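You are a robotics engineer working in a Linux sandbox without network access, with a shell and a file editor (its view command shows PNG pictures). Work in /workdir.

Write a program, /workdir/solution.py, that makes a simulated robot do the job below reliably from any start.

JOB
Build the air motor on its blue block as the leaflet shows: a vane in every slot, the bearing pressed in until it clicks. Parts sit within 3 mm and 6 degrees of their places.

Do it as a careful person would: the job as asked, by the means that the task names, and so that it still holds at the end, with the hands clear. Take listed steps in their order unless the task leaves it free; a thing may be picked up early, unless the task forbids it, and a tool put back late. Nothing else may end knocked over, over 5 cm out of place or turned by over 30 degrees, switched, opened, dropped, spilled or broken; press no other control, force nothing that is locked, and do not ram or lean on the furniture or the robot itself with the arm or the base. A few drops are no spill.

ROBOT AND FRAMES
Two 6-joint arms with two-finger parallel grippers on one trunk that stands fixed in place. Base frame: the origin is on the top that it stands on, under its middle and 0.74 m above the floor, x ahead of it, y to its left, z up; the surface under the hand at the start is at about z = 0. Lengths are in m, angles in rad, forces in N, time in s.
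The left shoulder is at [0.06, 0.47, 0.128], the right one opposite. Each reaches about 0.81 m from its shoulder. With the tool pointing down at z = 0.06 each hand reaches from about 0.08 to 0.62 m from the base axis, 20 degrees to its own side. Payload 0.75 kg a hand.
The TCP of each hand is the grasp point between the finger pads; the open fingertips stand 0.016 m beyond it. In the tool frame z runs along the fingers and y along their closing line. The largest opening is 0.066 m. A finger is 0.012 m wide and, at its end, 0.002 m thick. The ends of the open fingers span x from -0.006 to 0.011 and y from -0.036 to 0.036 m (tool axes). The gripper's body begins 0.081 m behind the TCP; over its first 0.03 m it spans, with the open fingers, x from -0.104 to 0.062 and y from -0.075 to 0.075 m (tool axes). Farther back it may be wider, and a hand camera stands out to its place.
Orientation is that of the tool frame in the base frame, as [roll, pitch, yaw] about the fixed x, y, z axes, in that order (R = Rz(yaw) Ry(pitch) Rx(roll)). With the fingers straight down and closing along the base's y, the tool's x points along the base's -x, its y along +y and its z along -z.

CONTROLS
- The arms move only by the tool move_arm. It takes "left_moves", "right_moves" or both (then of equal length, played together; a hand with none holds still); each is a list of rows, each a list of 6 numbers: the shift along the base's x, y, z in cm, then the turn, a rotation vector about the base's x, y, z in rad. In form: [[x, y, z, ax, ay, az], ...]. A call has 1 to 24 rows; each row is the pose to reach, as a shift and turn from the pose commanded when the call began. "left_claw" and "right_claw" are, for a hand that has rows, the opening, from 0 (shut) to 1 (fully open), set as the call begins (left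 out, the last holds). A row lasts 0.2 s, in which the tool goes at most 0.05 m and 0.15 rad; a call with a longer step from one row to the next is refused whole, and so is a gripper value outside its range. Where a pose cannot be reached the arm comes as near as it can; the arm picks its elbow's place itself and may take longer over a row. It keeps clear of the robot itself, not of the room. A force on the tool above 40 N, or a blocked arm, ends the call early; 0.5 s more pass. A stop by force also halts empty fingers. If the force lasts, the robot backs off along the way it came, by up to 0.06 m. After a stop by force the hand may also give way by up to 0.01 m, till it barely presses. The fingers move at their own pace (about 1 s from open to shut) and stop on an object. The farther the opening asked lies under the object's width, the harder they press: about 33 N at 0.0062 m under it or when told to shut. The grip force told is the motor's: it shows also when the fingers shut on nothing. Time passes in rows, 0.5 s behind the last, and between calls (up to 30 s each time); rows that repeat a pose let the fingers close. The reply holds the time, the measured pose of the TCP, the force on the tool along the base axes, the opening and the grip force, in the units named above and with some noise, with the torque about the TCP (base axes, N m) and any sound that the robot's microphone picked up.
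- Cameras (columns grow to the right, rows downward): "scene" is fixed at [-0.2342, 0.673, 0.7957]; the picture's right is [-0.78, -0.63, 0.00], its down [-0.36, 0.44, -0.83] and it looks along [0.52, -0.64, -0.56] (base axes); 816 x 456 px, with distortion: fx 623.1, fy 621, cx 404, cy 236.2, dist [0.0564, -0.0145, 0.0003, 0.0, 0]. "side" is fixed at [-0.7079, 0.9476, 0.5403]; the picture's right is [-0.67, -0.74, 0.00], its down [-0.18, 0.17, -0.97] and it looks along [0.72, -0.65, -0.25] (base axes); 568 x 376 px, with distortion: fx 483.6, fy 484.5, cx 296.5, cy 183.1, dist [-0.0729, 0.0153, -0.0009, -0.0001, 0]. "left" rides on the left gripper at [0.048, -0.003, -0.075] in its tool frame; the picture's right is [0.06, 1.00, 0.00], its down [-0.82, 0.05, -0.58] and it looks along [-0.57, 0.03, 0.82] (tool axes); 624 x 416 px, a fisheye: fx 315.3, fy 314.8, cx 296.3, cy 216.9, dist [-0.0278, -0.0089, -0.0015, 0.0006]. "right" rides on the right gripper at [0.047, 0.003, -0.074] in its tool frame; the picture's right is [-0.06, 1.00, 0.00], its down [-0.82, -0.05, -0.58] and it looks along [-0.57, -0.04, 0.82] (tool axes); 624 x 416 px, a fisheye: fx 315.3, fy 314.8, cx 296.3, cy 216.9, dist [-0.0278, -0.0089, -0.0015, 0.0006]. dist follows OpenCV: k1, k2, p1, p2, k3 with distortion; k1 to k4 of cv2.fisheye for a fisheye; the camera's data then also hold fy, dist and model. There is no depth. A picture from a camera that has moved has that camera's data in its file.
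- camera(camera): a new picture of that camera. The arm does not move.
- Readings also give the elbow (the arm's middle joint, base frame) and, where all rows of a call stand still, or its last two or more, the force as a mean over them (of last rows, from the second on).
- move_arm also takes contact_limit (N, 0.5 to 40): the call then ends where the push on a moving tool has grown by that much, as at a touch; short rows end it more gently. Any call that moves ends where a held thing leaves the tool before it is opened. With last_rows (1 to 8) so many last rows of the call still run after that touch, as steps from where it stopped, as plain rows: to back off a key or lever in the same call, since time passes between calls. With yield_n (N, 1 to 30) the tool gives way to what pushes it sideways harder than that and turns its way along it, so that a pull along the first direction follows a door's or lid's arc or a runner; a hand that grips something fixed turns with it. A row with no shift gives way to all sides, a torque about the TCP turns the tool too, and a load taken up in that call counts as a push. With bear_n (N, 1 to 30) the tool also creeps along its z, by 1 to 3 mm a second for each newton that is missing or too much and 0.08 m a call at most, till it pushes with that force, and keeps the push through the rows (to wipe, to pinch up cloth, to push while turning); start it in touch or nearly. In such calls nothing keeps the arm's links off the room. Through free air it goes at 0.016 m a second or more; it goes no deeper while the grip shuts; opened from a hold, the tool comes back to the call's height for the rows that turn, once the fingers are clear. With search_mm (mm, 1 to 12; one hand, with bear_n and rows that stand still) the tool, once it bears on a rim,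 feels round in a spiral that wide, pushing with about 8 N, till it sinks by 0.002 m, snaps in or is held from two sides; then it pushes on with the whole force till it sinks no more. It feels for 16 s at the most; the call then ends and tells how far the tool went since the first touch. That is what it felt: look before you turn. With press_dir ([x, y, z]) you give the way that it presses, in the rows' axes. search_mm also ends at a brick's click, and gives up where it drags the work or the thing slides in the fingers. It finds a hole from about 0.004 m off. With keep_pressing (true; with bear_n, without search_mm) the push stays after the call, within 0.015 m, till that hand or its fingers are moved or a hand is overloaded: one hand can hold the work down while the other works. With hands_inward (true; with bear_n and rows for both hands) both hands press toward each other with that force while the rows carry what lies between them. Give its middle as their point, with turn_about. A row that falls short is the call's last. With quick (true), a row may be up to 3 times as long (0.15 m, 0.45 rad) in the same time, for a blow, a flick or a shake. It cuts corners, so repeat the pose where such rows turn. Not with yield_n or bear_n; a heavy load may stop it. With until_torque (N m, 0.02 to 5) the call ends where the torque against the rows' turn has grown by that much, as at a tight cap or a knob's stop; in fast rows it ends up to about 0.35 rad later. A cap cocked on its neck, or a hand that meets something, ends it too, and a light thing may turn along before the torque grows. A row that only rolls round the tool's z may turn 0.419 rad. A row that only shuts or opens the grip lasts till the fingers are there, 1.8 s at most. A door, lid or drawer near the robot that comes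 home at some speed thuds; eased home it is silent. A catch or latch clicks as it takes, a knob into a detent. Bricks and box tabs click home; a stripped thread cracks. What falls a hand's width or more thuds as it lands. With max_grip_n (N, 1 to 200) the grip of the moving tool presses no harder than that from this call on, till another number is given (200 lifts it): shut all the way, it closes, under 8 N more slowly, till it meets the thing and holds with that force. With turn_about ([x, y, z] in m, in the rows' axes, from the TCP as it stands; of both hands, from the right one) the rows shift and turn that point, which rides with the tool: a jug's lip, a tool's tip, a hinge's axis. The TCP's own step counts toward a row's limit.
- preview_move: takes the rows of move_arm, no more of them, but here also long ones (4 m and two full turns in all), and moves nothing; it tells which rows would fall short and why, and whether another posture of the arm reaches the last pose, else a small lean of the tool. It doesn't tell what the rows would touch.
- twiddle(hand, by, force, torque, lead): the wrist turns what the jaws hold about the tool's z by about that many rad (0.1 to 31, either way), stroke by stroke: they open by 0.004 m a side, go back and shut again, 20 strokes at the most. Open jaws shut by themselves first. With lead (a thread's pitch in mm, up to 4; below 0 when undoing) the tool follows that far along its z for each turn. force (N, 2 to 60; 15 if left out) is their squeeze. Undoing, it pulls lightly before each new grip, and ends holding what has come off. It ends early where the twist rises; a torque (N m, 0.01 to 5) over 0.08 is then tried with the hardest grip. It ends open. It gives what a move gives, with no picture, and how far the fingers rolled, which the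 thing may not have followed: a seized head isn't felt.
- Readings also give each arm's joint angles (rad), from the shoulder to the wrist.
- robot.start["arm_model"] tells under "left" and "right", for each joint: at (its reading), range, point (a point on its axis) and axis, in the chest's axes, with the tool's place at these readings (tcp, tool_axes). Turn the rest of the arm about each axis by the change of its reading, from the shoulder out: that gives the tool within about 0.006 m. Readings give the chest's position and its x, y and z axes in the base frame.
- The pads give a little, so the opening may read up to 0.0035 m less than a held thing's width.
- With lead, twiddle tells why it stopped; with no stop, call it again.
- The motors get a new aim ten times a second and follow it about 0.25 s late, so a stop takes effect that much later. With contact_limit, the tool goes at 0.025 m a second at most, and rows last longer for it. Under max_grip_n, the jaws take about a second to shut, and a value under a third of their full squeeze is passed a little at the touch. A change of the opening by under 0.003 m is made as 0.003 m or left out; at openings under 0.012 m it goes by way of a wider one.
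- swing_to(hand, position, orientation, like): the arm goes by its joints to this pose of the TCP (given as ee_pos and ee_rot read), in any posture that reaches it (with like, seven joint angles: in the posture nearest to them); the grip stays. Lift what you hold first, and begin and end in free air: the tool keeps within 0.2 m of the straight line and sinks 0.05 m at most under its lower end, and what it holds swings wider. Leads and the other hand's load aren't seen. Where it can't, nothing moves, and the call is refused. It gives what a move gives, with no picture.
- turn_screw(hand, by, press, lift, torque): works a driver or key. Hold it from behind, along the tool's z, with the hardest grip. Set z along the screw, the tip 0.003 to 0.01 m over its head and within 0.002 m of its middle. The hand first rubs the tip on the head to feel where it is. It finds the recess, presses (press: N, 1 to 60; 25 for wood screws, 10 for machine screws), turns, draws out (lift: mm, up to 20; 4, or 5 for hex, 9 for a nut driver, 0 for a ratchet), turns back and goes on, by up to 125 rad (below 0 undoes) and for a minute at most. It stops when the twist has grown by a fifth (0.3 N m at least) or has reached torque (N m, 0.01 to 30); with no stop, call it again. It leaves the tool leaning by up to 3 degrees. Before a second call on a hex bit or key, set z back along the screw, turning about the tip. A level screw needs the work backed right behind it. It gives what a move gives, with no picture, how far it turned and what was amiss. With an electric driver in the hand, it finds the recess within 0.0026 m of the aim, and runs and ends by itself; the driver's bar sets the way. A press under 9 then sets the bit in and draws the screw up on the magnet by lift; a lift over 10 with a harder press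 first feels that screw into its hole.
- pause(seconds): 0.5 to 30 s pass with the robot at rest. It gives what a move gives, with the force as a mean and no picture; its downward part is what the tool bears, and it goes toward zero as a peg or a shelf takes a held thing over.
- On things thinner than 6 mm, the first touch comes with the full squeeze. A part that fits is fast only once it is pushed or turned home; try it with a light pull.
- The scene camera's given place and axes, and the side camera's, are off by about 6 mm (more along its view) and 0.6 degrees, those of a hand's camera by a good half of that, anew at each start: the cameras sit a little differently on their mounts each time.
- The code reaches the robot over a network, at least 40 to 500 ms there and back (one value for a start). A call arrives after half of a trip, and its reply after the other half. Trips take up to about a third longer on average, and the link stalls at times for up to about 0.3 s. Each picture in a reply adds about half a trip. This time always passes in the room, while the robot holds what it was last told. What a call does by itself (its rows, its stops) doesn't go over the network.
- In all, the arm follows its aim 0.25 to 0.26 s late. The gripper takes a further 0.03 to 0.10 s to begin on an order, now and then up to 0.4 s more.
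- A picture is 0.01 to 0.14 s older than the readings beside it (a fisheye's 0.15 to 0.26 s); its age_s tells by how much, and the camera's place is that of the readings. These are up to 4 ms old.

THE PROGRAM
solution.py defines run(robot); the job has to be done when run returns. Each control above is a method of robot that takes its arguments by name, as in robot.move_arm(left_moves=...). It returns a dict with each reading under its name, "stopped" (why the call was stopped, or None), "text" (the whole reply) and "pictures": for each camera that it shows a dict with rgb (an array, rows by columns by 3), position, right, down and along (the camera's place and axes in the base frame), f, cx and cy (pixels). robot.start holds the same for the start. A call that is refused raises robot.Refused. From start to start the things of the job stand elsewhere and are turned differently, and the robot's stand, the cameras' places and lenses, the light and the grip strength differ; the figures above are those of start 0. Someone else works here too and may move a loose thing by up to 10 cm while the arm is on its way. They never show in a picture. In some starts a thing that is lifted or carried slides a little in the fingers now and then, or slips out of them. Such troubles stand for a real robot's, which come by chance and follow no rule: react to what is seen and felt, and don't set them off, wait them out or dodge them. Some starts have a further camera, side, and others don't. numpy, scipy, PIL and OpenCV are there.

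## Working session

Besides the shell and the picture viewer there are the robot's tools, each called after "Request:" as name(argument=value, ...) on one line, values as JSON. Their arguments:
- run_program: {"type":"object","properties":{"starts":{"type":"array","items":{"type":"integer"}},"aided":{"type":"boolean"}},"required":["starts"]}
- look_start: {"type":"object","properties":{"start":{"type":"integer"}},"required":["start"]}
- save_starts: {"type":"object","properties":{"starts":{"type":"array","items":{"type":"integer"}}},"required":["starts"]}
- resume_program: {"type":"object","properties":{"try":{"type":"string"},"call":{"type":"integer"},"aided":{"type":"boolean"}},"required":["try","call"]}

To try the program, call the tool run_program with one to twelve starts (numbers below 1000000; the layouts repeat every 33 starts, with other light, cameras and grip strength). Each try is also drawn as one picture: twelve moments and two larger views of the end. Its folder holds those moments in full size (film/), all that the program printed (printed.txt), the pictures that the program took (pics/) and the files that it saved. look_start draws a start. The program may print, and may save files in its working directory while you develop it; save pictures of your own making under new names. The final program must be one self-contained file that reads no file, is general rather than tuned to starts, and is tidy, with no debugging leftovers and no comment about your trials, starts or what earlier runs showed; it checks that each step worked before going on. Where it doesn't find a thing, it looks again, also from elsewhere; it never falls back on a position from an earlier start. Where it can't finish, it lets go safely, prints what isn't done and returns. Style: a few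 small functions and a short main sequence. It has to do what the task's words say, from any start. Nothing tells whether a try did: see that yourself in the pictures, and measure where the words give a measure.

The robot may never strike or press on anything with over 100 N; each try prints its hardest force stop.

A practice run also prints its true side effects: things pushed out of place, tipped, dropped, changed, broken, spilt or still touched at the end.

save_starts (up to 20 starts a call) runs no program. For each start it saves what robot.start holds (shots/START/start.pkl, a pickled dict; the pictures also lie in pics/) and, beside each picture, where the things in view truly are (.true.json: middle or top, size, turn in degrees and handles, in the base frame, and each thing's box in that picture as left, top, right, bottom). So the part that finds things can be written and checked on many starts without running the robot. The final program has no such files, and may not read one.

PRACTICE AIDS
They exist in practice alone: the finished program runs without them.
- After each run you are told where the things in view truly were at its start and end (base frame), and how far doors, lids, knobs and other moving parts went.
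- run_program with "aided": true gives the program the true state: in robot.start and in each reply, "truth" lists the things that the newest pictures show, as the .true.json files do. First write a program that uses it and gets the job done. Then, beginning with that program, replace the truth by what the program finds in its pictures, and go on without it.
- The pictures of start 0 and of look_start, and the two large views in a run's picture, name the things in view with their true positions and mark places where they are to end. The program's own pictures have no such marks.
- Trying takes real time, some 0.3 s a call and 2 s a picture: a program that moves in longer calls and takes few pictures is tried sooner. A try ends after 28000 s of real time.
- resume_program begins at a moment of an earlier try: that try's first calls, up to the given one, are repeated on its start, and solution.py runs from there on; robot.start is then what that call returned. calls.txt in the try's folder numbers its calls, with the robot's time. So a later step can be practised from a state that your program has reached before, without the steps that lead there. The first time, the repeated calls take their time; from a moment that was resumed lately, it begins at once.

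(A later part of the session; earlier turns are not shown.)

```bash
cd /workdir && ls && cmp solution.py final_v17a.py && echo same && wc -l src/*.py solution.py
```

```text
base.py
build.sh
cal.pkl
core.py
dbg.py
dev_creep.py
dev_drag.py
dev_from.py
dev_hooks.py
dev_lost.py
dev_prev.py
dev_prev2.py
dev_prev3.py
dev_rep.py
dev_run1.py
dev_run2.py
dev_run3.py
dev_run4.py
dev_turn.py
dev_uns.py
dev_x.py
dry.py
final_v17a.py
from.sh
land.npy
lay.py
lg.sh
lib.py
mont.py
old
ov.py
ovs.py
p1.py
p10a.py
p10b.py
p13a.py
p13b.py
p13c.py
p13d.py
p13e.py
p13f.py
p13g.py
p13h.py
p14a.py
p14b.py
p14c.py
p14d.py
p15a.py
p15b.py
p15c.py
p15d.py
p15e.py
p15f.py
p15g.py
p16a.py
p16b.py
p17a.py
p17b.py
p17c.py
p17d.py
p2.py
p3.py
p4.py
p5.py
p6.py
p8a.py
p8b.py
p8c.py
p8d.py
p8e.py
p8f.py
pics
plot.py
raw.py
runs
shots
sm.sh
sm2.sh
solution.py
src
src_ctx10
src_ctx11
src_ctx12
src_ctx13
src_ctx14
src_ctx15
src_ctx16
src_ctx4
src_ctx5
src_ctx6
src_ctx7
src_ctx8
src_ctx9
start0
sub.py
t10.py
t11.py
t12.py
t13.py
t14.py
t15.py
t16.py
t17.py
t18.py
t19.py
t20.py
t21.py
t22.py
t23.py
t24.py
t25.py
t26.py
t27.py
t28.py
t29.py
t30.py
t31.py
t32.py
t33.py
t40.py
t41.py
t42.py
t43.py
t44.py
t45.py
t46.py
t47.py
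t48.py
t48b.py
t49.py
t50.py
t51.py
t52.py
t53.py
t54.py
t55.py
t56.py
t57.py
t58.py
t60.py
t61.py
t62.py
t63.py
t64.py
t65.py
t66.py
t70.py
t71.py
t72.py
t73.py
t74.py
t75.py
t76.py
t80.py
t81.py
t82.py
t83.py
t90.py
t91.py
t92.py
t93.py
t94.py
t95.py
t96.py
t97.py
v
same
   116 src/a_geometry.py
   130 src/b_pictures.py
   311 src/c_outlines.py
   292 src/d_arm.py
   305 src/e_finding.py
   743 src/f_steps.py
  1855 solution.py
  3752 total
```

```bash
cd /workdir && cat src/f_steps.py
```

```text
# ---------------------------------------------------------------- planning

def strain(arm, T, obstacles, openings=(0, OPEN)):
    """How awkward it is to work at a hand pose and above it; infinite without reach or room."""
    postures = np.array([arm.readings_for(up(height) @ T) for height in (0, 0.035, 0.07)])
    play = np.minimum(postures - LOWEST, HIGHEST - postures)
    if not np.all(play > 0.04):
        return np.inf
    room = min(arm.clearance(q, obstacles, openings) for q in postures[::2])
    headroom = arm.clearance(arm.above(postures[1], CRUISING), obstacles)
    stretch, twist, lean = np.maximum(1.3 - postures[:, 2], 0), postures[0, [3, 5]], np.pi - tilt_of(T)
    cost = np.mean(0.6 / play) + 2 * stretch @ stretch + 0.05 * twist @ twist + 1.25 * lean ** 2
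    cost += sum(np.abs(q - postures[0]).max() < 0.12 for q in arm.mishaps)
    return np.inf if room < 0.001 else cost + 0.002 / room + 0.002 / max(headroom, 0.001)


def seat_strain(arm, part, seat, grip, obstacles):
    """The strain of setting a part on a seat.

    A seat or pin hole off the motor's axis is best looked at from outside. The cylinder's hole belongs nearly between
    the fingers, where a push on it cannot swing the cylinder.
    """
    outward, T = (seat @ (PIN_HOME if part.mark else np.eye(4)) - arm.bench.block.pose)[:2, 3], seat @ grip
    best = 0.008 if part is arm.bench.cylinder else np.linalg.norm(outward)
    askew = abs(outward @ T[:2, 0] - best) * (np.linalg.norm(outward) < 0.03)
    return strain(arm, T, obstacles, (part.width, part.width + 0.012)) + 50 * askew


def stood_up(T, angle):
    """The pose of a rotor that lay at T and is raised by an angle, with its short end just over the table."""
    T = T @ up(0.034) @ pose(turn=(0, -angle, 0)) @ up(-0.034)
    return up(0.001 - apply(T, [(0.02, 0, 0.0123), (0.005, 0, 0)])[:, 2].min()) @ T


def ways(bench, part, start, seats):
    """The ways (cost, arm, grip, seat's number) to move a part from the start to one of the seats."""
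    obstacles, slender = bench.obstacles(part), 0 < part.width < 0.005
    starts, leans, sides = [start], np.arange(0.15 if slender else -0.3, 0.91, 0.15), part.sides
    if part.lying:
        leans, sides = np.arange(-1.1, 1.11, 0.1), sides[::12]
        if part is bench.rotor and tilt_of(seats[0]) < 1:
            starts += [stood_up(start, angle) for angle in (np.pi / 4, np.pi / 2)]
    for arm, lean, side in product(bench.arms, leans, sides):
        grip = up(part.hold + 0.003 * abs(lean)) @ side @ pointing_down(0, lean) @ inverse(TIPS)
        cost = max(strain(arm, T @ grip, obstacles, (part.width, part.opening)) for T in starts)
        for k, seat in enumerate(seats if cost < np.inf else []):
            yield cost + seat_strain(arm, part, seat, grip, obstacles), arm, grip, k


def least_cost(bench, part, start, seats):
    return min(map(first, ways(bench, part, start, seats)), default=np.inf)


def handiest(part, seats):
    """The number of the seat on which a held part is set most easily, or else which it gets nearest to."""
    cost = partial(seat_strain, part.parent, part, grip=inverse(part.at), obstacles=part.parent.bench.obstacles())
    return np.argmin([sum(min(cost(up(short) @ seat), 100) for short in (0, 0.005, 0.012)) for seat in seats])


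def plan(bench, part, seats):
    """The arm and the grip with which a part is moved most easily."""
    for cost, arm, grip, _ in sorted(ways(bench, part, part.pose, seats), key=first):
        if cost < np.inf and arm.admits(part.pose @ grip):
            print('plan', part.name, arm.side, round(cost, 2), 'lean', round(np.pi - tilt_of(grip), 2), arm.readings_for(part.pose @ grip), arm.readings_for(seats[_] @ grip))  #D
            return arm, grip
    raise OutOfReach(f'the {part.name} is out of reach')


def free_spot(part, arm, like):
    """A pose on the table with room for a part, in easy reach of an arm and turned towards it like the given pose."""
    spots = np.array(list(product(np.arange(0.1, 0.5, 0.01), np.arange(-0.4, 0.41, 0.01))))
    costs = 5 * np.maximum(0.075 - KDTree(arm.bench.obstacles(part)[:, :2]).query(spots)[0], 0)
    for shoulder in (arm.shoulder, arm.bench.nearest(part.pose[:3, 3]).shoulder):
        costs += (np.linalg.norm(spots - shoulder[:2], axis=1) - 0.36) ** 2
    best = spots[np.argmin(costs)]
    return flat(*best, yaw_of(like) + bearing_of(best - arm.shoulder[:2]) - bearing_of(like[:3, 3] - arm.shoulder))


# ---------------------------------------------------------------- keeping things in sight

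SLIDES = ((0, 0), (0.006, 0), (0.012, 0), (0, 0.15), (0, -0.15), (0, 0.33), (0, -0.33))


def miss(now, wanted):
    """Sideways and upward distance, tilt and turn between two poses of a thing."""
    d = inverse(wanted) @ now
    return np.array([*d[:3, 3], tilt_of(d), yaw_of(d)])


def alike(seat, other):
    return np.all(np.abs(miss(seat, other)) < [0.0006, 0.0005, 0.0012, 0.02, 0.02])


def slid(part, turns=(0,)):
    """The poses that a held part may have slid, swung or turned to."""
    return [part.shifted([0, 0, 0, 0, swing, 0]) @ flat(0, 0, turn, -slide) for slide, swing in SLIDES for turn in turns]


def look_around(arm, picture, things):
    """Measures things that may stand a little off their place."""
    base, former, fits = things[0], things[0].at, []
    for thing in things:
        thing.doubt(3 if thing is base else 0 if thing.found or thing.held else 1)
    for x, y in product(range(-15, 16, 5), repeat=2):
        base.at = flat(x * MM, y * MM, 0) @ former
        arm.fit(picture, things, WIDE[2:])
        fits.append((sum(thing.fitting for thing in things) - np.hypot(x, y), base.at))
    base.at = max(fits, key=first)[1]
    return arm.look(picture, things, WIDE[2:])


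def find_lean(arm, picture, things):
    """Measures a pin that may lean any way in its hole."""
    pin, fits = arm.bench.pin, []
    upright = flat(*pin.at[:2, 3], yaw_of(pin.at), pin.at[2, 3])
    for lean in product(0.025 * np.arange(-4, 5), repeat=2):
        pin.put(pin.parent, upright @ pose(turn=(*lean, 0)), STANDING * [1, 1, 3, 0.5, 0.5, 1])
        arm.fit(picture, things, NEAR)
        fits.append((pin.fitting - 50 * np.hypot(*lean), pin.at))
    pin.at = max(fits, key=first)[1]
    return arm.look(picture, things, NEAR)


def track(arm, things):
    """Measures things that are about where they were; allows for more if they do not fit."""
    picture = arm.picture()
    for part in arm.bench.carried:
        if not arm.holds(part):
            raise Trouble(f'the {part.name} has slipped from the fingers')
    standing = [thing for thing in things if not thing.held]
    for thing in standing:
        thing.doubt(0.2)
    if arm.look(picture, things, NEAR):
        return picture
    leaning = standing[0].found and standing[-1] is arm.bench.pin
    if leaning and find_lean(arm, picture, things) or look_around(arm, picture, things):
        return picture
    print('lost sight', [(t.name, t.seen, t.fitting) for t in things])  #D
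    raise Trouble('the ' + ' and the '.join(thing.name for thing in standing if not thing.found) + ' cannot be seen')


def measure_held(arm, things, turns=(0,), former=()):
    """Measures how the last of the things sits in the fingers; it may have slid, or sit in one of its former seats."""
    part, picture = things[-1], track(arm, things)
    if part.mark:
        turn_anew(picture, part)
        arm.look(picture, things, NEAR)
    best_guess(arm, picture, things, [*former, *slid(part, turns)], part.clarity + 0.08, WIDE[1:])
    if not part.found:
        raise Trouble(f'the {part.name} cannot be seen in the fingers')


def check_held(arm, picture, things):
    """Makes sure that the last of the things still sits in the fingers as it was measured."""
    part, seat, before = things[-1], things[-1].at, snapshot(arm, *things)
    best_guess(arm, picture, things, slid(part), part.clarity + 0.35, WIDE[1:])
    steady = part.found and alike(part.at, seat)
    recall(before)
    if not steady:
        raise Slid(f'the {part.name} has slid in the fingers')


def side_views(arm, T, thing):
    """Hand poses at the height and turn of T from which the camera sees a thing's top past the fingers, the easier first."""
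    top, eye = apply(thing.pose, [0, 0, thing.height]), arm.eye_at(T, arm.errors)[:3, 3]
    rays = [T[:3, :3] @ [-0.21, side, 1] for side in (0.4, -0.4)]
    for nearer in np.outer([0, 0.04, 0.08], (arm.shoulder - top) * [1, 1, 0]):
        views = [pose(nearer + top - eye - ray * (top - eye)[2] / ray[2]) @ T for ray in rays]
        strains = [strain(arm, view, arm.bench.obstacles()) for view in views]
        if min(strains) < np.inf:
            return [views[k] for k in np.argsort(strains) if strains[k] < np.inf]
    return [T]


# ---------------------------------------------------------------- handling

PIN_HOME = pose((0, 0.0247, 0.0153))
NUDGES = np.array([(0, 0), (0, 0), (0.7, 0), (-0.7, 0), (0, 0.6), (0, -0.6), (1.4, 0), (-1.4, 0)])


def settle(arm, things, wanted, point, tolerance):
    """Looks and comes down anew till the hand is at wanted(); the tolerance holds for a frame that rides with it."""
    for k in range(8):
        picture = track(arm, things)
        if things[-1].held:
            check_held(arm, picture, things)
        off = miss(arm.pose @ point(), wanted() @ point())
        print(' settle', things[-1].name, np.round(off * 1e3, 1), [(t.seen, t.fitting) for t in things])  #D
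        if np.all(np.abs(off) < np.array(tolerance) * MM * (1 + 0.05 * k ** 2 + 0.1 * k)):
            return
        arm.learn(np.clip(1 / (k + 0.15), 0.3, 1))
        arm.approach(wanted())
    raise Trouble('the hand does not settle')


def reach_for(arm, part, grip):
    """Brings the open fingers down round a part."""
    things = [thing for thing in (part.parent, None if part.lying else part) if thing]
    things = arm.bench.stack if part in arm.bench.stack else things
    clear = part.points[:, 2].max() - (part.pose @ grip @ TIPS)[2, 3] + 0.01
    arm.grip(part.opening)
    arm.travel(up(clear + 0.012) @ part.pose @ grip)
    settle(arm, things, lambda: up(clear) @ part.pose @ grip, lambda: inverse(grip) @ up(part.hold), (1, 1, 3, 20, 20))
    for height in (0.006, 0):
        arm.learn(GENTLY)
        arm.straight(up(height) @ part.pose @ grip)
    track(arm, things)
    print(' round', miss(arm.pose @ inverse(grip) @ up(part.hold), part.pose @ up(part.hold)) * 1e3, [(t.seen, t.fitting) for t in things])  #D


def grasp(arm, part, grip):
    reach_for(arm, part, grip)
    arm.grip(0)
    print(' width', arm.opening, arm.reply[arm.side + '_grip_force'])  #D
    if not arm.holds(part):
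        raise Trouble(f'the fingers missed the {part.name}')


def take_hold(bench, part, goal):
    """Grips a thing so that it can be moved to the goal without lifting it; returns the arm and the grip."""
    arm, grip = plan(bench, part, [goal])
    grasp(arm, part, grip)
    return arm, inverse(part.pose) @ arm.pose


def stand_up(arm, part):
    """Raises a lying rotor by its shaft while the table bears its other end."""
    start = part.pose
    for angles in np.linspace(0, np.pi / 2, 20).reshape(4, 5):
        arm.learn(GENTLY)
        arm.follow([arm.readings_for(stood_up(start, angle) @ inverse(part.at)) for angle in angles])
        print(' stand', miss(part.pose, stood_up(start, angles[-1])) * 1e3, arm.reply[arm.side + '_ft_force'], arm.opening, held_truth(part))  #D


def draw_vane(arm, vane):
    """Sets a gripped vane upright in its slot and draws it out; if the holder comes along, it is lowered back."""
    holder, slot = arm.bench.holder, VANE_PLACES[arm.bench.vanes.index(vane)]
    upright = holder.pose @ slot @ inverse(vane.at)
    arm.learn(GENTLY)
    arm.straight(up(0.002) @ upright)
    arm.rise(0.038)
    holder.doubt(1)
    arm.fit(arm.picture(), [holder], NEAR)
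    print(' holder stays', round(holder.share, 2))  #D
    if holder.share < 0.3 and arm.holds(vane):
        arm.straight(upright)
        vane.put(holder, slot, STANDING)
        raise Trouble('a vane sticks in the holder')


def pick(arm, part, grip):
    """Lifts a part out; the closing fingers draw it to their middle."""
    grasp(arm, part, grip)
    lying, off = part.lying, inverse(TIPS) @ inverse(arm.pose) @ part.pose @ grip @ TIPS
    rolls = part.name != 'vane' and not lying
    seat = TIPS @ pose(off[:3, 3] * [1, 0, 1], turn_of(off) * [0, 1, rolls]) @ inverse(grip @ TIPS)
    part.put(arm, seat, SLIDING * [0.5, 0.5, 0.2, 0.5, 0.3, 0.5])
    if lying and part is arm.bench.rotor:
        stand_up(arm, part)
    if part.name == 'vane':
        draw_vane(arm, part)
    else:
        arm.rise(0.075 if part in arm.bench.stack else 0.04)
    arm.bench.stack = [thing for thing in arm.bench.stack if thing is not part]
    if not (lying and part.mark):
        measure_held(arm, [part], SLOTS / 6 if lying else (0,))
    print(' held', part.seen, part.fitting, miss(part.at, seat) * 1e3, held_truth(part))  #D


def peek(arm, part, place):
    """From beside the motor, measures how the part sits in the fingers, till two views agree on it.

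    For the cylinder, it also measures from both sides how the pin leans.
    """
    bench, seats = arm.bench, [part.at]
    if part is bench.cylinder:
        bench.pin.put(bench.block, bench.pin.at, STANDING)
    views = side_views(arm, place @ inverse(part.at), bench.stack[-1])
    for view in views + [up(0.012) @ view for view in views]:
        arm.travel(view)
        part.doubt(0.2)
        measure_held(arm, bench.stack + [part], former=seats[:-1])
        print(' peek', part.name, part.seen, part.fitting, miss(part.at, seats[-1]) * 1e3, held_truth(part), (bench.pin.seen, bench.pin.fitting, apply(bench.pin.at, [0, 0, .068]) * 1e3) if part.mark else '')  #D
        if len(seats) == len(views) if part is bench.cylinder else any(alike(part.at, seat) for seat in seats):
            break
        seats.append(part.at)
    part.put(arm, part.at, np.zeros(6))


def lower(arm, things, place, stops, enough):
    """Lowers the last of the things from stop to stop, taking aim at each; fails if it is held up or swings too early."""
    part, free = things[-1], arm.push
    for height in [*stops, stops[-1], stops[-1]]:
        arm.learn(GENTLY)
        arm.straight(place(height) @ inverse(part.at), 0.002)
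        track(arm, things)
        short = miss(part.pose, place(height))[2]
        print(' lower', part.name, round(height * 1e3, 1), np.round(miss(part.pose, place(height)) * 1e3, 1), np.round(arm.push - free, 1), [(t.seen, t.fitting) for t in things], held_truth(part))  #D
        held_up = arm.push - free > 6 and short > 0.001 or part.drums and not part.found and height > 0.002
        if held_up or height == stops[-1] and height + short < enough:
            break
    return height + short < enough


def lead_in(bench, part, level):
    """How a part whose bottom is at a level is held off its way.

    The rotor enters on the bore's wide side; the cylinder leans like the pin till its hole has caught it.
< truncated lines 309-419 >
... part.parent.pose @ spin(angle) @ part.at

    def cost(angle):
        there = turned(angle)
        return 0.3 * abs(angle) + least_cost(bench, part, there, seats) + 0.2 * least_cost(bench, part, part.pose, [there])

    if least_cost(bench, part, part.pose, seats) == np.inf:
        turn = min((0.7, -0.7, 1.4, -1.4, 2.1, -2.1), key=cost)
        print(' swing', turn)  #D
        arm, grip = take_hold(bench, part, turned(turn))
        arm.follow([arm.readings_for(up(0.001) @ turned(angle) @ grip) for angle in np.linspace(0, turn, 20)])
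        part.parent.put(None, part.parent.pose @ spin(turn), LYING)
        let_go(arm, part)
        locate(bench, part.parent)


def set_upright(bench, part):
    """Stands a part that has fallen over on a free spot."""
    spots = [free_spot(part, arm, bench.block.pose @ spin(yaw)) for arm in bench.arms for yaw in ALL_ROUND[::2]]
    swing_round(bench, part, spots)
    carry_to(bench, part, spots)


def draw_out(bench, thing):
    """Slides a thing that stands too close to the robot a little towards the block, past its neighbours."""
    others = KDTree(bench.obstacles(thing)[:, :2])
    shifts = [pose(apply(spin(way), [0.03, 0, 0])) for way in ALL_ROUND]
    goal = min(shifts, key=lambda shift: np.linalg.norm((shift @ thing.pose - bench.block.pose)[:2, 3])
               - 20 * min(others.query(apply(shift, thing.points)[:, :2])[0].min(), 0.012)) @ thing.pose
    arm, grip = take_hold(bench, thing, goal)
    bench.movable.remove(thing)
    arm.straight(up(0.002) @ goal @ grip)
    let_go(arm, thing.put(None, goal, LYING))
    locate(bench, thing)


def fetch(bench, part, seats):
    if part.lying and (part.mark or least_cost(bench, part, part.pose, seats) == np.inf):
        set_upright(bench, part)
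    if part.parent is None:
        relay(bench, part, seats)
    try:
        arm, grip = plan(bench, part, seats)
    except OutOfReach:
        if part.base not in bench.movable:
            raise
        draw_out(bench, part.base)
        arm, grip = plan(bench, part, seats)
    pick(arm, part, grip)


def install(bench, part, parent, homes, stops, tolerance):
    """Moves a part to the handiest of its homes on the parent; returns the arm and the grip that still hold it."""
    locate(bench, bench.block if part.held else part.base)
    if part.held:
        measure_held(part.parent, [part])
    else:
        fetch(bench, part, [up(max(stops[-1], 0) * MM) @ parent.pose @ home for home in homes])
    home = insert(part.parent, part, parent, homes, stops, tolerance)
    arm, grip = part.parent, inverse(part.at)
    part.put(parent, home, LYING * [0.6, 0.6, 5, 1, 1, 1])
    return arm, grip


def confirm(arm, part, proud=0.0):
    """Lets go of a part and checks from two sides that it has stayed where it was set; it may stand a little proud."""
    let_go(arm, part)
    spread = min(proud or 0.002, 0.003)
    home, part.at = part.at, part.at @ up(spread / 2)
    part.cov[2, 2] += spread ** 2
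    if part not in arm.bench.stack:
        arm.bench.stack.append(part)
    track(arm, arm.bench.stack)
    arm.travel(side_views(arm, arm.pose, part)[0])
    track(arm, arm.bench.stack)
    print(' placed', part.name, miss(part.at, home) * 1e3, [(t.seen, t.fitting) for t in arm.bench.stack], in_motor())  #D
    if np.any(np.abs(miss(part.at, home)) > [0.0025, 0.0025, 0.002 + proud, 0.09, 0.09 if part.mark else TURN]):
        raise Trouble(f'the {part.name} does not sit in its place')
    if not proud:
        part.at = up(home[2, 3] - part.at[2, 3]) @ part.at


# ---------------------------------------------------------------- the rotor's slots

STEPS_ROUND = np.array([0, 1, -1, 2, -2, 3, -3])


def find_slots(arm):
    """Measures how the rotor is turned by the six dark slots in its face."""
    rotor, picture, ring = arm.bench.rotor, track(arm, arm.bench.stack), arc((0, 0, 56), 15, ANY, 120)[:, :3]
    light = picture.sample(picture.rgb, picture.pixels(apply(inverse(picture.eye) @ rotor.pose, [ring])))[0] @ STEEL
    print(' slots', np.degrees(np.angle(-light @ np.exp(6j * bearing_of(ring.T))) / 6).round(1), (abs(light @ np.exp(6j * bearing_of(ring.T))) / light.sum()).round(2))  #D
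    rotor.at = rotor.at @ spin(np.angle(-light @ np.exp(6j * bearing_of(ring.T))) / 6)
    rotor.doubt(0.5)
    arm.look(picture, arm.bench.stack)


def turn_rotor(bench, angle):
    """Turns the rotor by its shaft through about the angle, to where the pin stands between two slots."""
    rotor = bench.rotor
    angle -= wrap(yaw_of(rotor.at) + angle, SIXTH)
    arm, grip = take_hold(bench, rotor, rotor.pose @ spin(angle))
    arm.learn(GENTLY)
    arm.follow([arm.readings_for(rotor.pose @ spin(turn) @ grip) for turn in np.linspace(0, angle, 9)])
    print(' turned', round(angle, 2), miss(arm.pose @ inverse(grip), rotor.pose @ spin(angle)) * 1e3, arm.reply[arm.side + '_ft_force'])  #D
    rotor.put(bench.block, rotor.at @ spin(angle), LYING * [0.6, 0.6, 5, 1, 1, 4])
    let_go(arm, rotor)
    find_slots(arm)
    print(' rotor yaw', round(np.degrees(wrap(yaw_of(rotor.at), SIXTH)), 1), in_motor())  #D


def turn_by_slots(bench, steps):
    for _ in range(abs(steps)):
        turn_rotor(bench, np.sign(steps) * SIXTH)


def vane_ends(arm):
    """View by view, how far from the rotor's axis the brown of a vane reaches in each slot; zero if there is none."""
    rotor, radii = arm.bench.rotor, np.arange(0.014, 0.026, 0.0004)
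    for yaw in (None, 0.9, -0.9):
        if yaw is None or look_at(arm, apply(rotor.pose, [0, 0, 0.056]), 0.09, yaw):
            picture = track(arm, arm.bench.stack)
            frame = inverse(picture.eye) @ rotor.pose
            lines = [apply(frame @ flat(0, 0, slot, 0.0545), np.outer(radii, [1, 0, 0])) for slot in SLOTS]
            brown = picture.sample(picture.rgb, picture.pixels(np.array(lines))) @ [1, -1.2, 0]
            print(' ends', np.max(radii * (brown > max(9, 0.5 * brown.max())), 1) * 1e3 - 5.5, brown.max().round(), in_motor()[-1])  #D
            yield np.max(radii * (brown > max(9, 0.5 * brown.max())), 1)


def bring_slot_round(bench, vane, homes):
    """Turns the rotor till a free home is in reach, best the way round that leaves the first vanes near the pin."""
    seats = [up(0.029) @ bench.rotor.pose @ home for home in VANE_HOMES]
    costs = np.full(len(seats), np.inf)
    for cost, _, _, k in ways(bench, vane, vane.pose, seats):
        costs[k] = min(costs[k], cost)
    print(' slot costs', costs, homes)  #D
    way = 1 if apply(inverse(bench.block.pose), bench.nearest(bench.holder.pose[:3, 3]).shoulder)[0] < 0 else -1
    turn_by_slots(bench, min(way * STEPS_ROUND, key=lambda steps: np.roll(costs, -2 * steps)[homes].min() > costs.min() + 4))


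def farthest_end(ends, bearings, steps):
    """How far the vanes will reach after some sixths of a turn: they creep outwards, but not past the bore's wall."""
    for k in range(1, abs(steps) + 1):
        ends = np.minimum(ends + 0.0009, 0.0235 - 0.003 * np.sin(bearings + np.sign(steps) * k * SIXTH))
    return ends.max()


# ---------------------------------------------------------------- the steps of the leaflet

# A vane is let go leaning outwards: it then lands on its outer corner and rocks in towards the slot's bottom.
VANE_HOMES = [spin(slot) @ pose((0.0137, 0, 0.011), (0, 0.055, 0)) @ spin(half) for slot in SLOTS for half in (0, np.pi)]


def set_pin(bench):
    """Starts the pin in its tight hole, as far as the grip on it allows; one that stands askew is taken anew."""
    pin, block = bench.pin, bench.block
    if pin.parent is block:
        arm, grip = take_hold(bench, pin, pin.pose)
    else:
        homes = [PIN_HOME @ spin(yaw) for yaw in ALL_ROUND[::2]]
        arm, grip = install(bench, pin, block, homes, (20, 12.4), (0.5, 0.5, 2.8, 20, 100))
    home = PIN_HOME @ spin(yaw_of(pin.at))
    height, aside = push_home(arm, [block], lambda: block.pose @ home @ grip, 10)
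    if aside or height > 0.013:
        pin.put(arm, inverse(grip), SLIDING)
        raise Trouble('the pin does not enter its hole')
    pin.put(block, up(max(height, 0)) @ home, STANDING)
    confirm(arm, pin, max(0.008 - height, 0.0005))


def set_cylinder(bench):
    top = (bench.pin.at[2, 3] + bench.pin.height - 0.031) / MM
    stops = (*(top + np.array([6.5, -2, -7, -11, -16, -24])), 22, 9, 2, -3)
    arm, _ = install(bench, bench.cylinder, bench.block, [up(0.031)], stops, (0.4, 0.4, 2, 15, 10))
    bench.pin.put(bench.block, up(bench.pin.at[2, 3] - PIN_HOME[2, 3]) @ PIN_HOME, STANDING / 4)
    confirm(arm, bench.cylinder)


def press_pin(bench):
    """Pushes the pin to the bottom of its hole with the shut fingertips, now that the cylinder guides it."""
    pin = bench.pin
    pin.width, pin.hold, pin.opening = 0, pin.height + 0.004, 0
    locate(bench, bench.block)
    arm, grip = plan(bench, pin, [pin.pose])
    grip = pose([*(0.0015 * grip[:2, 0]), pin.height] - apply(grip @ TIPS, [0.0035, 0, 0.004])) @ grip
    for tolerance in (0.0012, 0.0018, 0.0025):
        reach_for(arm, pin, up(0.002) @ grip)
        height, aside = push_home(arm, [bench.block, bench.cylinder], lambda: bench.block.pose @ PIN_HOME @ grip, 30)
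        arm.rise(0.045)
        print(' pressed pin', np.inf if aside else height, in_motor())  #D
        if abs(height + 0.0004) < tolerance and not aside:
            pin.put(bench.block, PIN_HOME, STANDING / 4).play = LYING / 4
            return arm.grip(OPEN)
        pin.put(bench.block, up(np.median([0, height + 0.002, (pin.at - PIN_HOME)[2, 3]])) @ PIN_HOME, STANDING / 4)
    raise Trouble('the pin does not go home')


def set_rotor(bench):
    rotor = bench.rotor
    homes = [flat(0, 0, yaw, 0.0203) for yaw in (ALL_ROUND if rotor.lying or rotor.held else SLOTS)]
    arm, _ = install(bench, rotor, bench.block, homes, (60, 49, 40, 28, 19, 13, 8, 2, -3), (1, 1, 6, 20, 20))
    confirm(arm, rotor)


def square_rotor(bench):
    """Turns the rotor so that the pin stands between two slots."""
    locate(bench, bench.block)
    find_slots(bench.active)
    if abs(wrap(yaw_of(bench.rotor.at), SIXTH)) > 0.06:
        turn_rotor(bench, 0)


def set_vane(bench):
    vane = next(vane for vane in bench.vanes if vane.parent is not bench.rotor)
    taken = [other.at for other in bench.vanes if other.parent is bench.rotor]
    free = [k for k, home in enumerate(VANE_HOMES) if all(np.linalg.norm((at - home)[:2, 3]) > 0.008 for at in taken)]
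    if not vane.known:
        raise Trouble('a vane has missed its slot')
    if not vane.held:
        bring_slot_round(bench, vane, free)
    arm, grip = install(bench, vane, bench.rotor, [VANE_HOMES[k] for k in free], (49, 41, 34, 29), (0.7, 0.45, 3, 20, 20))
    vane.at = pose(-0.045 * vane.at[:3, 3] * [1, 1, 0]) @ vane.at
    sink(arm, vane, grip, 0.029)
    let_go(arm, vane)
    if not any(ends[round(bearing_of(vane.at[:3, 3]) / SIXTH)] for ends in vane_ends(arm)):
        vane.put(None, None, LYING)
        raise Trouble('a vane has missed its slot')


def check_vanes(bench):
    """Looks for a vane in every slot; one that has crept far out is turned to where the wall pushes it back."""
    locate(bench, bench.block)
    views = np.array(list(vane_ends(bench.active)))
    if not views.any(0).all():
        raise Trouble('a slot is empty')
    reach = partial(farthest_end, np.where(views > 0, views, 1).min(0), yaw_of(bench.rotor.at) + SLOTS)
    turn_by_slots(bench, min(STEPS_ROUND, key=lambda steps: max(reach(steps) + 0.0003 * abs(steps), 0.0221)))
    square_rotor(bench)


def set_plate(bench):
    to_pin = apply(bench.pin.at, [0, 0, bench.pin.height]) + apply(bench.cylinder.at, PIN_HOME[:3, 3])
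    home = flat(0, 0, np.clip(bearing_of(to_pin) - np.pi / 2, -0.03, 0.03), 0.0753)
    arm, _ = install(bench, bench.plate, bench.block, [home], (32, 28.5, 23, 16, 11, 7, 3, -3), (0.7, 0.7, 2.5, 15, 10))
    confirm(arm, bench.plate)


def set_bearing(bench):
    homes = [flat(0, 0, yaw, 0.085) for yaw in ALL_ROUND[::2]]
    arm, _ = install(bench, bench.bearing, bench.block, homes, (22, 13, 7, 3), (0.6, 0.6, 3, 20, 100))
    confirm(arm, bench.bearing, 0.004)


def press_bearing(bench):
    """Presses the bearing down with the fingertips astride the shaft, harder each time, till it snaps in."""
    rotor = bench.rotor
    rotor.hold, rotor.opening = 0.081, 0.019
    locate(bench, bench.block)
    arm, grip = plan(bench, rotor, [rotor.pose])
    reach_for(arm, rotor, grip)
    for force in (6, 12, 18, 24, 30):
        arm.send([arm.command] * 10, bear_n=force, press_dir=[0, 0, -1])
        print(' press', force, miss(arm.pose @ inverse(grip), rotor.pose) * 1e3, arm.reply[arm.side + '_ft_force'], arm.reply.get('heard'))  #D
        if re.search('snap|click', str(arm.reply.get('heard'))):
            return let_go(arm, rotor)
    raise Trouble('the bearing does not click')


# ---------------------------------------------------------------- the job

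STEPS = (overview, get_bearings, find_parts, set_pin, set_cylinder, press_pin, set_rotor, square_rotor, *[set_vane] * 6,
         check_vanes, set_plate, set_bearing, press_bearing)
MISHAPS = (Trouble, ValueError, LookupError, cv2.error)


def back_off(bench):
    """After a mishap, lifts the hands clear; what has slipped out is to be sought below the hand."""
    for part in bench.carried:
        if not part.parent.holds(part):
            part.put(None, flat(*part.pose[:2, 3], 0), LYING)
    for arm in bench.arms:
        if not bench.carried:
            arm.grip(arm.opening + 0.012)
        if arm.pose[2, 3] < 0.15:
            arm.mishaps.append(arm.joints)
            with suppress(Trouble):
                arm.rise(0.07)
        if not bench.carried:
            arm.grip(OPEN)


def put_away(parts):
    for part in parts:
        with suppress(Trouble):
            set_down(part.parent, part, free_spot(part, part.parent, part.pose))


def attempt(bench, step):
    """Tries a step four times; for the third try, a loose part that is still in a hand is put down and taken anew."""
    for tries_left in (3, 2, 1, 0):
        try:
            put_away([part for part in bench.carried if part in bench.loose and tries_left == 1])
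            return step(bench)
        except MISHAPS as trouble:  #D
            print('TROUBLE', step.__name__, trouble); film(bench)  #D
            back_off(bench)  #D
            if not tries_left or DEV.get('fragile'): raise  #D
        except MISHAPS:
            back_off(bench)
            if not tries_left:
                raise


def run(robot):
    bench = Bench(robot)
    for done, step in enumerate(STEPS):
        try:
            attempt(bench, step)
        except MISHAPS as trouble:
            print(f'Stopped, as {trouble}. Not done:', ', '.join(step.__name__.replace('_', ' ') for step in STEPS[done:]))
            break
    put_away(bench.carried)
    for arm in bench.arms:
        with suppress(Trouble):
            arm.park()
```

```bash
cd /workdir && sed -n 305,422p src/f_steps.py
```

```text
def lead_in(bench, part, level):
    """How a part whose bottom is at a level is held off its way.

    The rotor enters on the bore's wide side; the cylinder leans like the pin till its hole has caught it.
    """
    if part is bench.rotor:
        return pose((0, -0.002 * np.clip((level - 0.042) / 0.016, 0, 1), 0))
    top, foot = apply(bench.pin.at, [0, 0, bench.pin.height]), apply(PIN_HOME, [0, 0, 0.012])
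    share = np.clip((level - top[2] + 0.016) / 0.009, 0, 1) * (part is bench.cylinder)
    return pose(foot, share * np.cross([0, 0, 1], top - foot) / (top - foot)[2]) @ pose(-foot)


def insert(arm, part, parent, homes, stops, tolerance):
    """Takes aim at the first stop and lowers the part through the others; draws back and aims anew where it sticks.

    A part that seems to slide while the hand takes aim is measured anew, twice at most. Returns the home that it went to.
    """
    bench, stops, misses = arm.bench, np.array(stops) * MM, 0
    seats = [up(max(stops[-1], 0)) @ parent.pose @ home for home in homes]
    stack_top = max(thing.pose[2, 3] + thing.height for thing in bench.stack)
    things = [thing for thing in bench.stack if not (part.mark and thing is bench.pin)] + [part]

    def place(height):
        nudge = pose([*(NUDGES[misses % len(NUDGES)] @ arm.pose[:2, :2].T * MM), 0])
        return nudge @ parent.pose @ lead_in(bench, part, home[2, 3] + height) @ up(height) @ home

    home = homes[handiest(part, seats)]
    for tries in range(len(NUDGES)):
        peek(arm, part, place(max(stops[0] + 0.02, stack_top + 0.02 - (parent.pose @ home)[2, 3])))
        home = homes[handiest(part, seats)]
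        arm.travel(place(stops[0] + 0.01) @ inverse(part.at))
        with suppress(Slid):
            watched = things if tries < misses + 2 else things[:-1]
            settle(arm, watched, lambda: place(stops[0]) @ inverse(part.at), lambda: part.at, tolerance)
            if lower(arm, things, place, stops[1:], max(stops[-1], 0) + tolerance[2] * MM):
                return home
            misses += 1
        print(' AGAIN')  #D
        arm.rise(stops[0] + 0.015 - miss(part.pose, place(0))[2])
    raise Trouble(f'the {part.name} does not go in')


def push_home(arm, things, goal, most):
    """Pushes the hand straight down till it stalls at goal(), with up to most newtons.

    Tells the height that it got to, and whether it was pushed aside.
    """
    lag, load, height = arm.lag, 0, (arm.pose - goal())[2, 3]
    for _ in range(32):
        arm.learn(0.6)
        arm.straight(up(height - 0.0012) @ goal(), 0.002, load=load)
        track(arm, things)
        before, height = height, (arm.pose - goal())[2, 3]
        print(' push', load, (apply(arm.pose, TIPS[:3, 3]) - apply(goal(), TIPS[:3, 3])) * 1e3, turn_of(arm.pose @ inverse(goal())) * 1e3, arm.reply[arm.side + '_ft_force'], np.round((arm.lag - lag) * 1e3), [m for m in in_motor() if 'pin' in m])  #D
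        load += 2.5 * (before - height < 0.0007)
        aside = np.linalg.norm((arm.pose - goal())[:2, 3]) > 0.003
        if aside or load > most or height < -0.003 or height < 0.001 and before - height < 0.0004 and load > 7:
            break
    arm.lag = lag
    for _ in range(2 if aside else 5):
        arm.straight(up(height) @ goal())
        track(arm, things)
        arm.learn(0.6)
        print(' eased', (apply(arm.pose, TIPS[:3, 3]) - apply(goal(), TIPS[:3, 3])) * 1e3, turn_of(arm.pose @ inverse(goal())) * 1e3, arm.reply[arm.side + '_ft_force'], [m for m in in_motor() if 'pin' in m])  #D
        if np.linalg.norm((arm.pose - goal())[:2, 3]) < 0.0007:
            break
    return height, aside


def sink(arm, part, grip, height):
    """Takes a part on down from a height as far as the fingers have room, so that it falls the least."""
    way = [arm.readings_for(up(level) @ part.pose @ grip) for level in np.arange(height, 0, -0.0012)]
    room = partial(arm.clearance, obstacles=arm.bench.obstacles(part), openings=(part.width, part.width + 0.012))
    arm.learn(GENTLY)
    arm.follow(list(takewhile(lambda q: room(q) > 0.0015, way)))
    print(' sunk', miss(arm.pose @ inverse(grip), part.pose) * 1e3, round(yaw_of(part.at) - bearing_of(part.at[:3, 3]), 1), round(np.degrees(wrap(bearing_of((part.parent.at @ part.at)[:3, 3]) - np.pi / 2))), round(bearing_of(part.at[:3, 3]) / SIXTH), arm.reply[arm.side + '_ft_force'])  #D


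def let_go(arm, part):
    arm.grip(part.width + 0.012)
    arm.rise(0.045)
    arm.grip(OPEN)


def set_down(arm, part, spot):
    arm.travel(up(0.02) @ spot @ inverse(part.at))
    for height in (0.01, 0.003, -0.002, -0.002):
        arm.learn(GENTLY)
        arm.straight(up(height) @ spot @ inverse(part.at), 0.002)
        print(' down', miss(part.pose, spot) * 1e3, arm.push, held_truth(part))  #D
    let_go(arm, part.put(None, spot, LYING))


def carry_to(bench, part, spots):
    """Moves a part to the handiest of some spots on the table."""
    arm, grip = plan(bench, part, spots)
    pick(arm, part, grip)
    set_down(arm, part, spots[handiest(part, spots)])
    locate(bench, part)


def relay(bench, part, seats):
    """Moves a part to a free spot first, if it can be set on a seat much more easily from there."""
    worth = least_cost(bench, part, part.pose, seats) - (0.7 if part.mark else 1.7)
    options = [[free_spot(part, arm, seat) for seat in seats] for arm in bench.arms if worth > 1]
    costs = [0.2 * least_cost(bench, part, part.pose, spots) + least_cost(bench, part, spots[0], seats) for spots in options]
    print(' relay', part.name, np.array(costs), round(worth, 2), [spots[0][:2, 3] for spots in options])  #D
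    if min(costs, default=np.inf) < worth:
        carry_to(bench, part, options[np.argmin(costs)])


def swing_round(bench, part, seats):
    """Turns a lying part on the table if it cannot be stood up as it lies."""
    def turned(angle):
        return part.parent.pose @ spin(angle) @ part.at

    def cost(angle):
        there = turned(angle)
```

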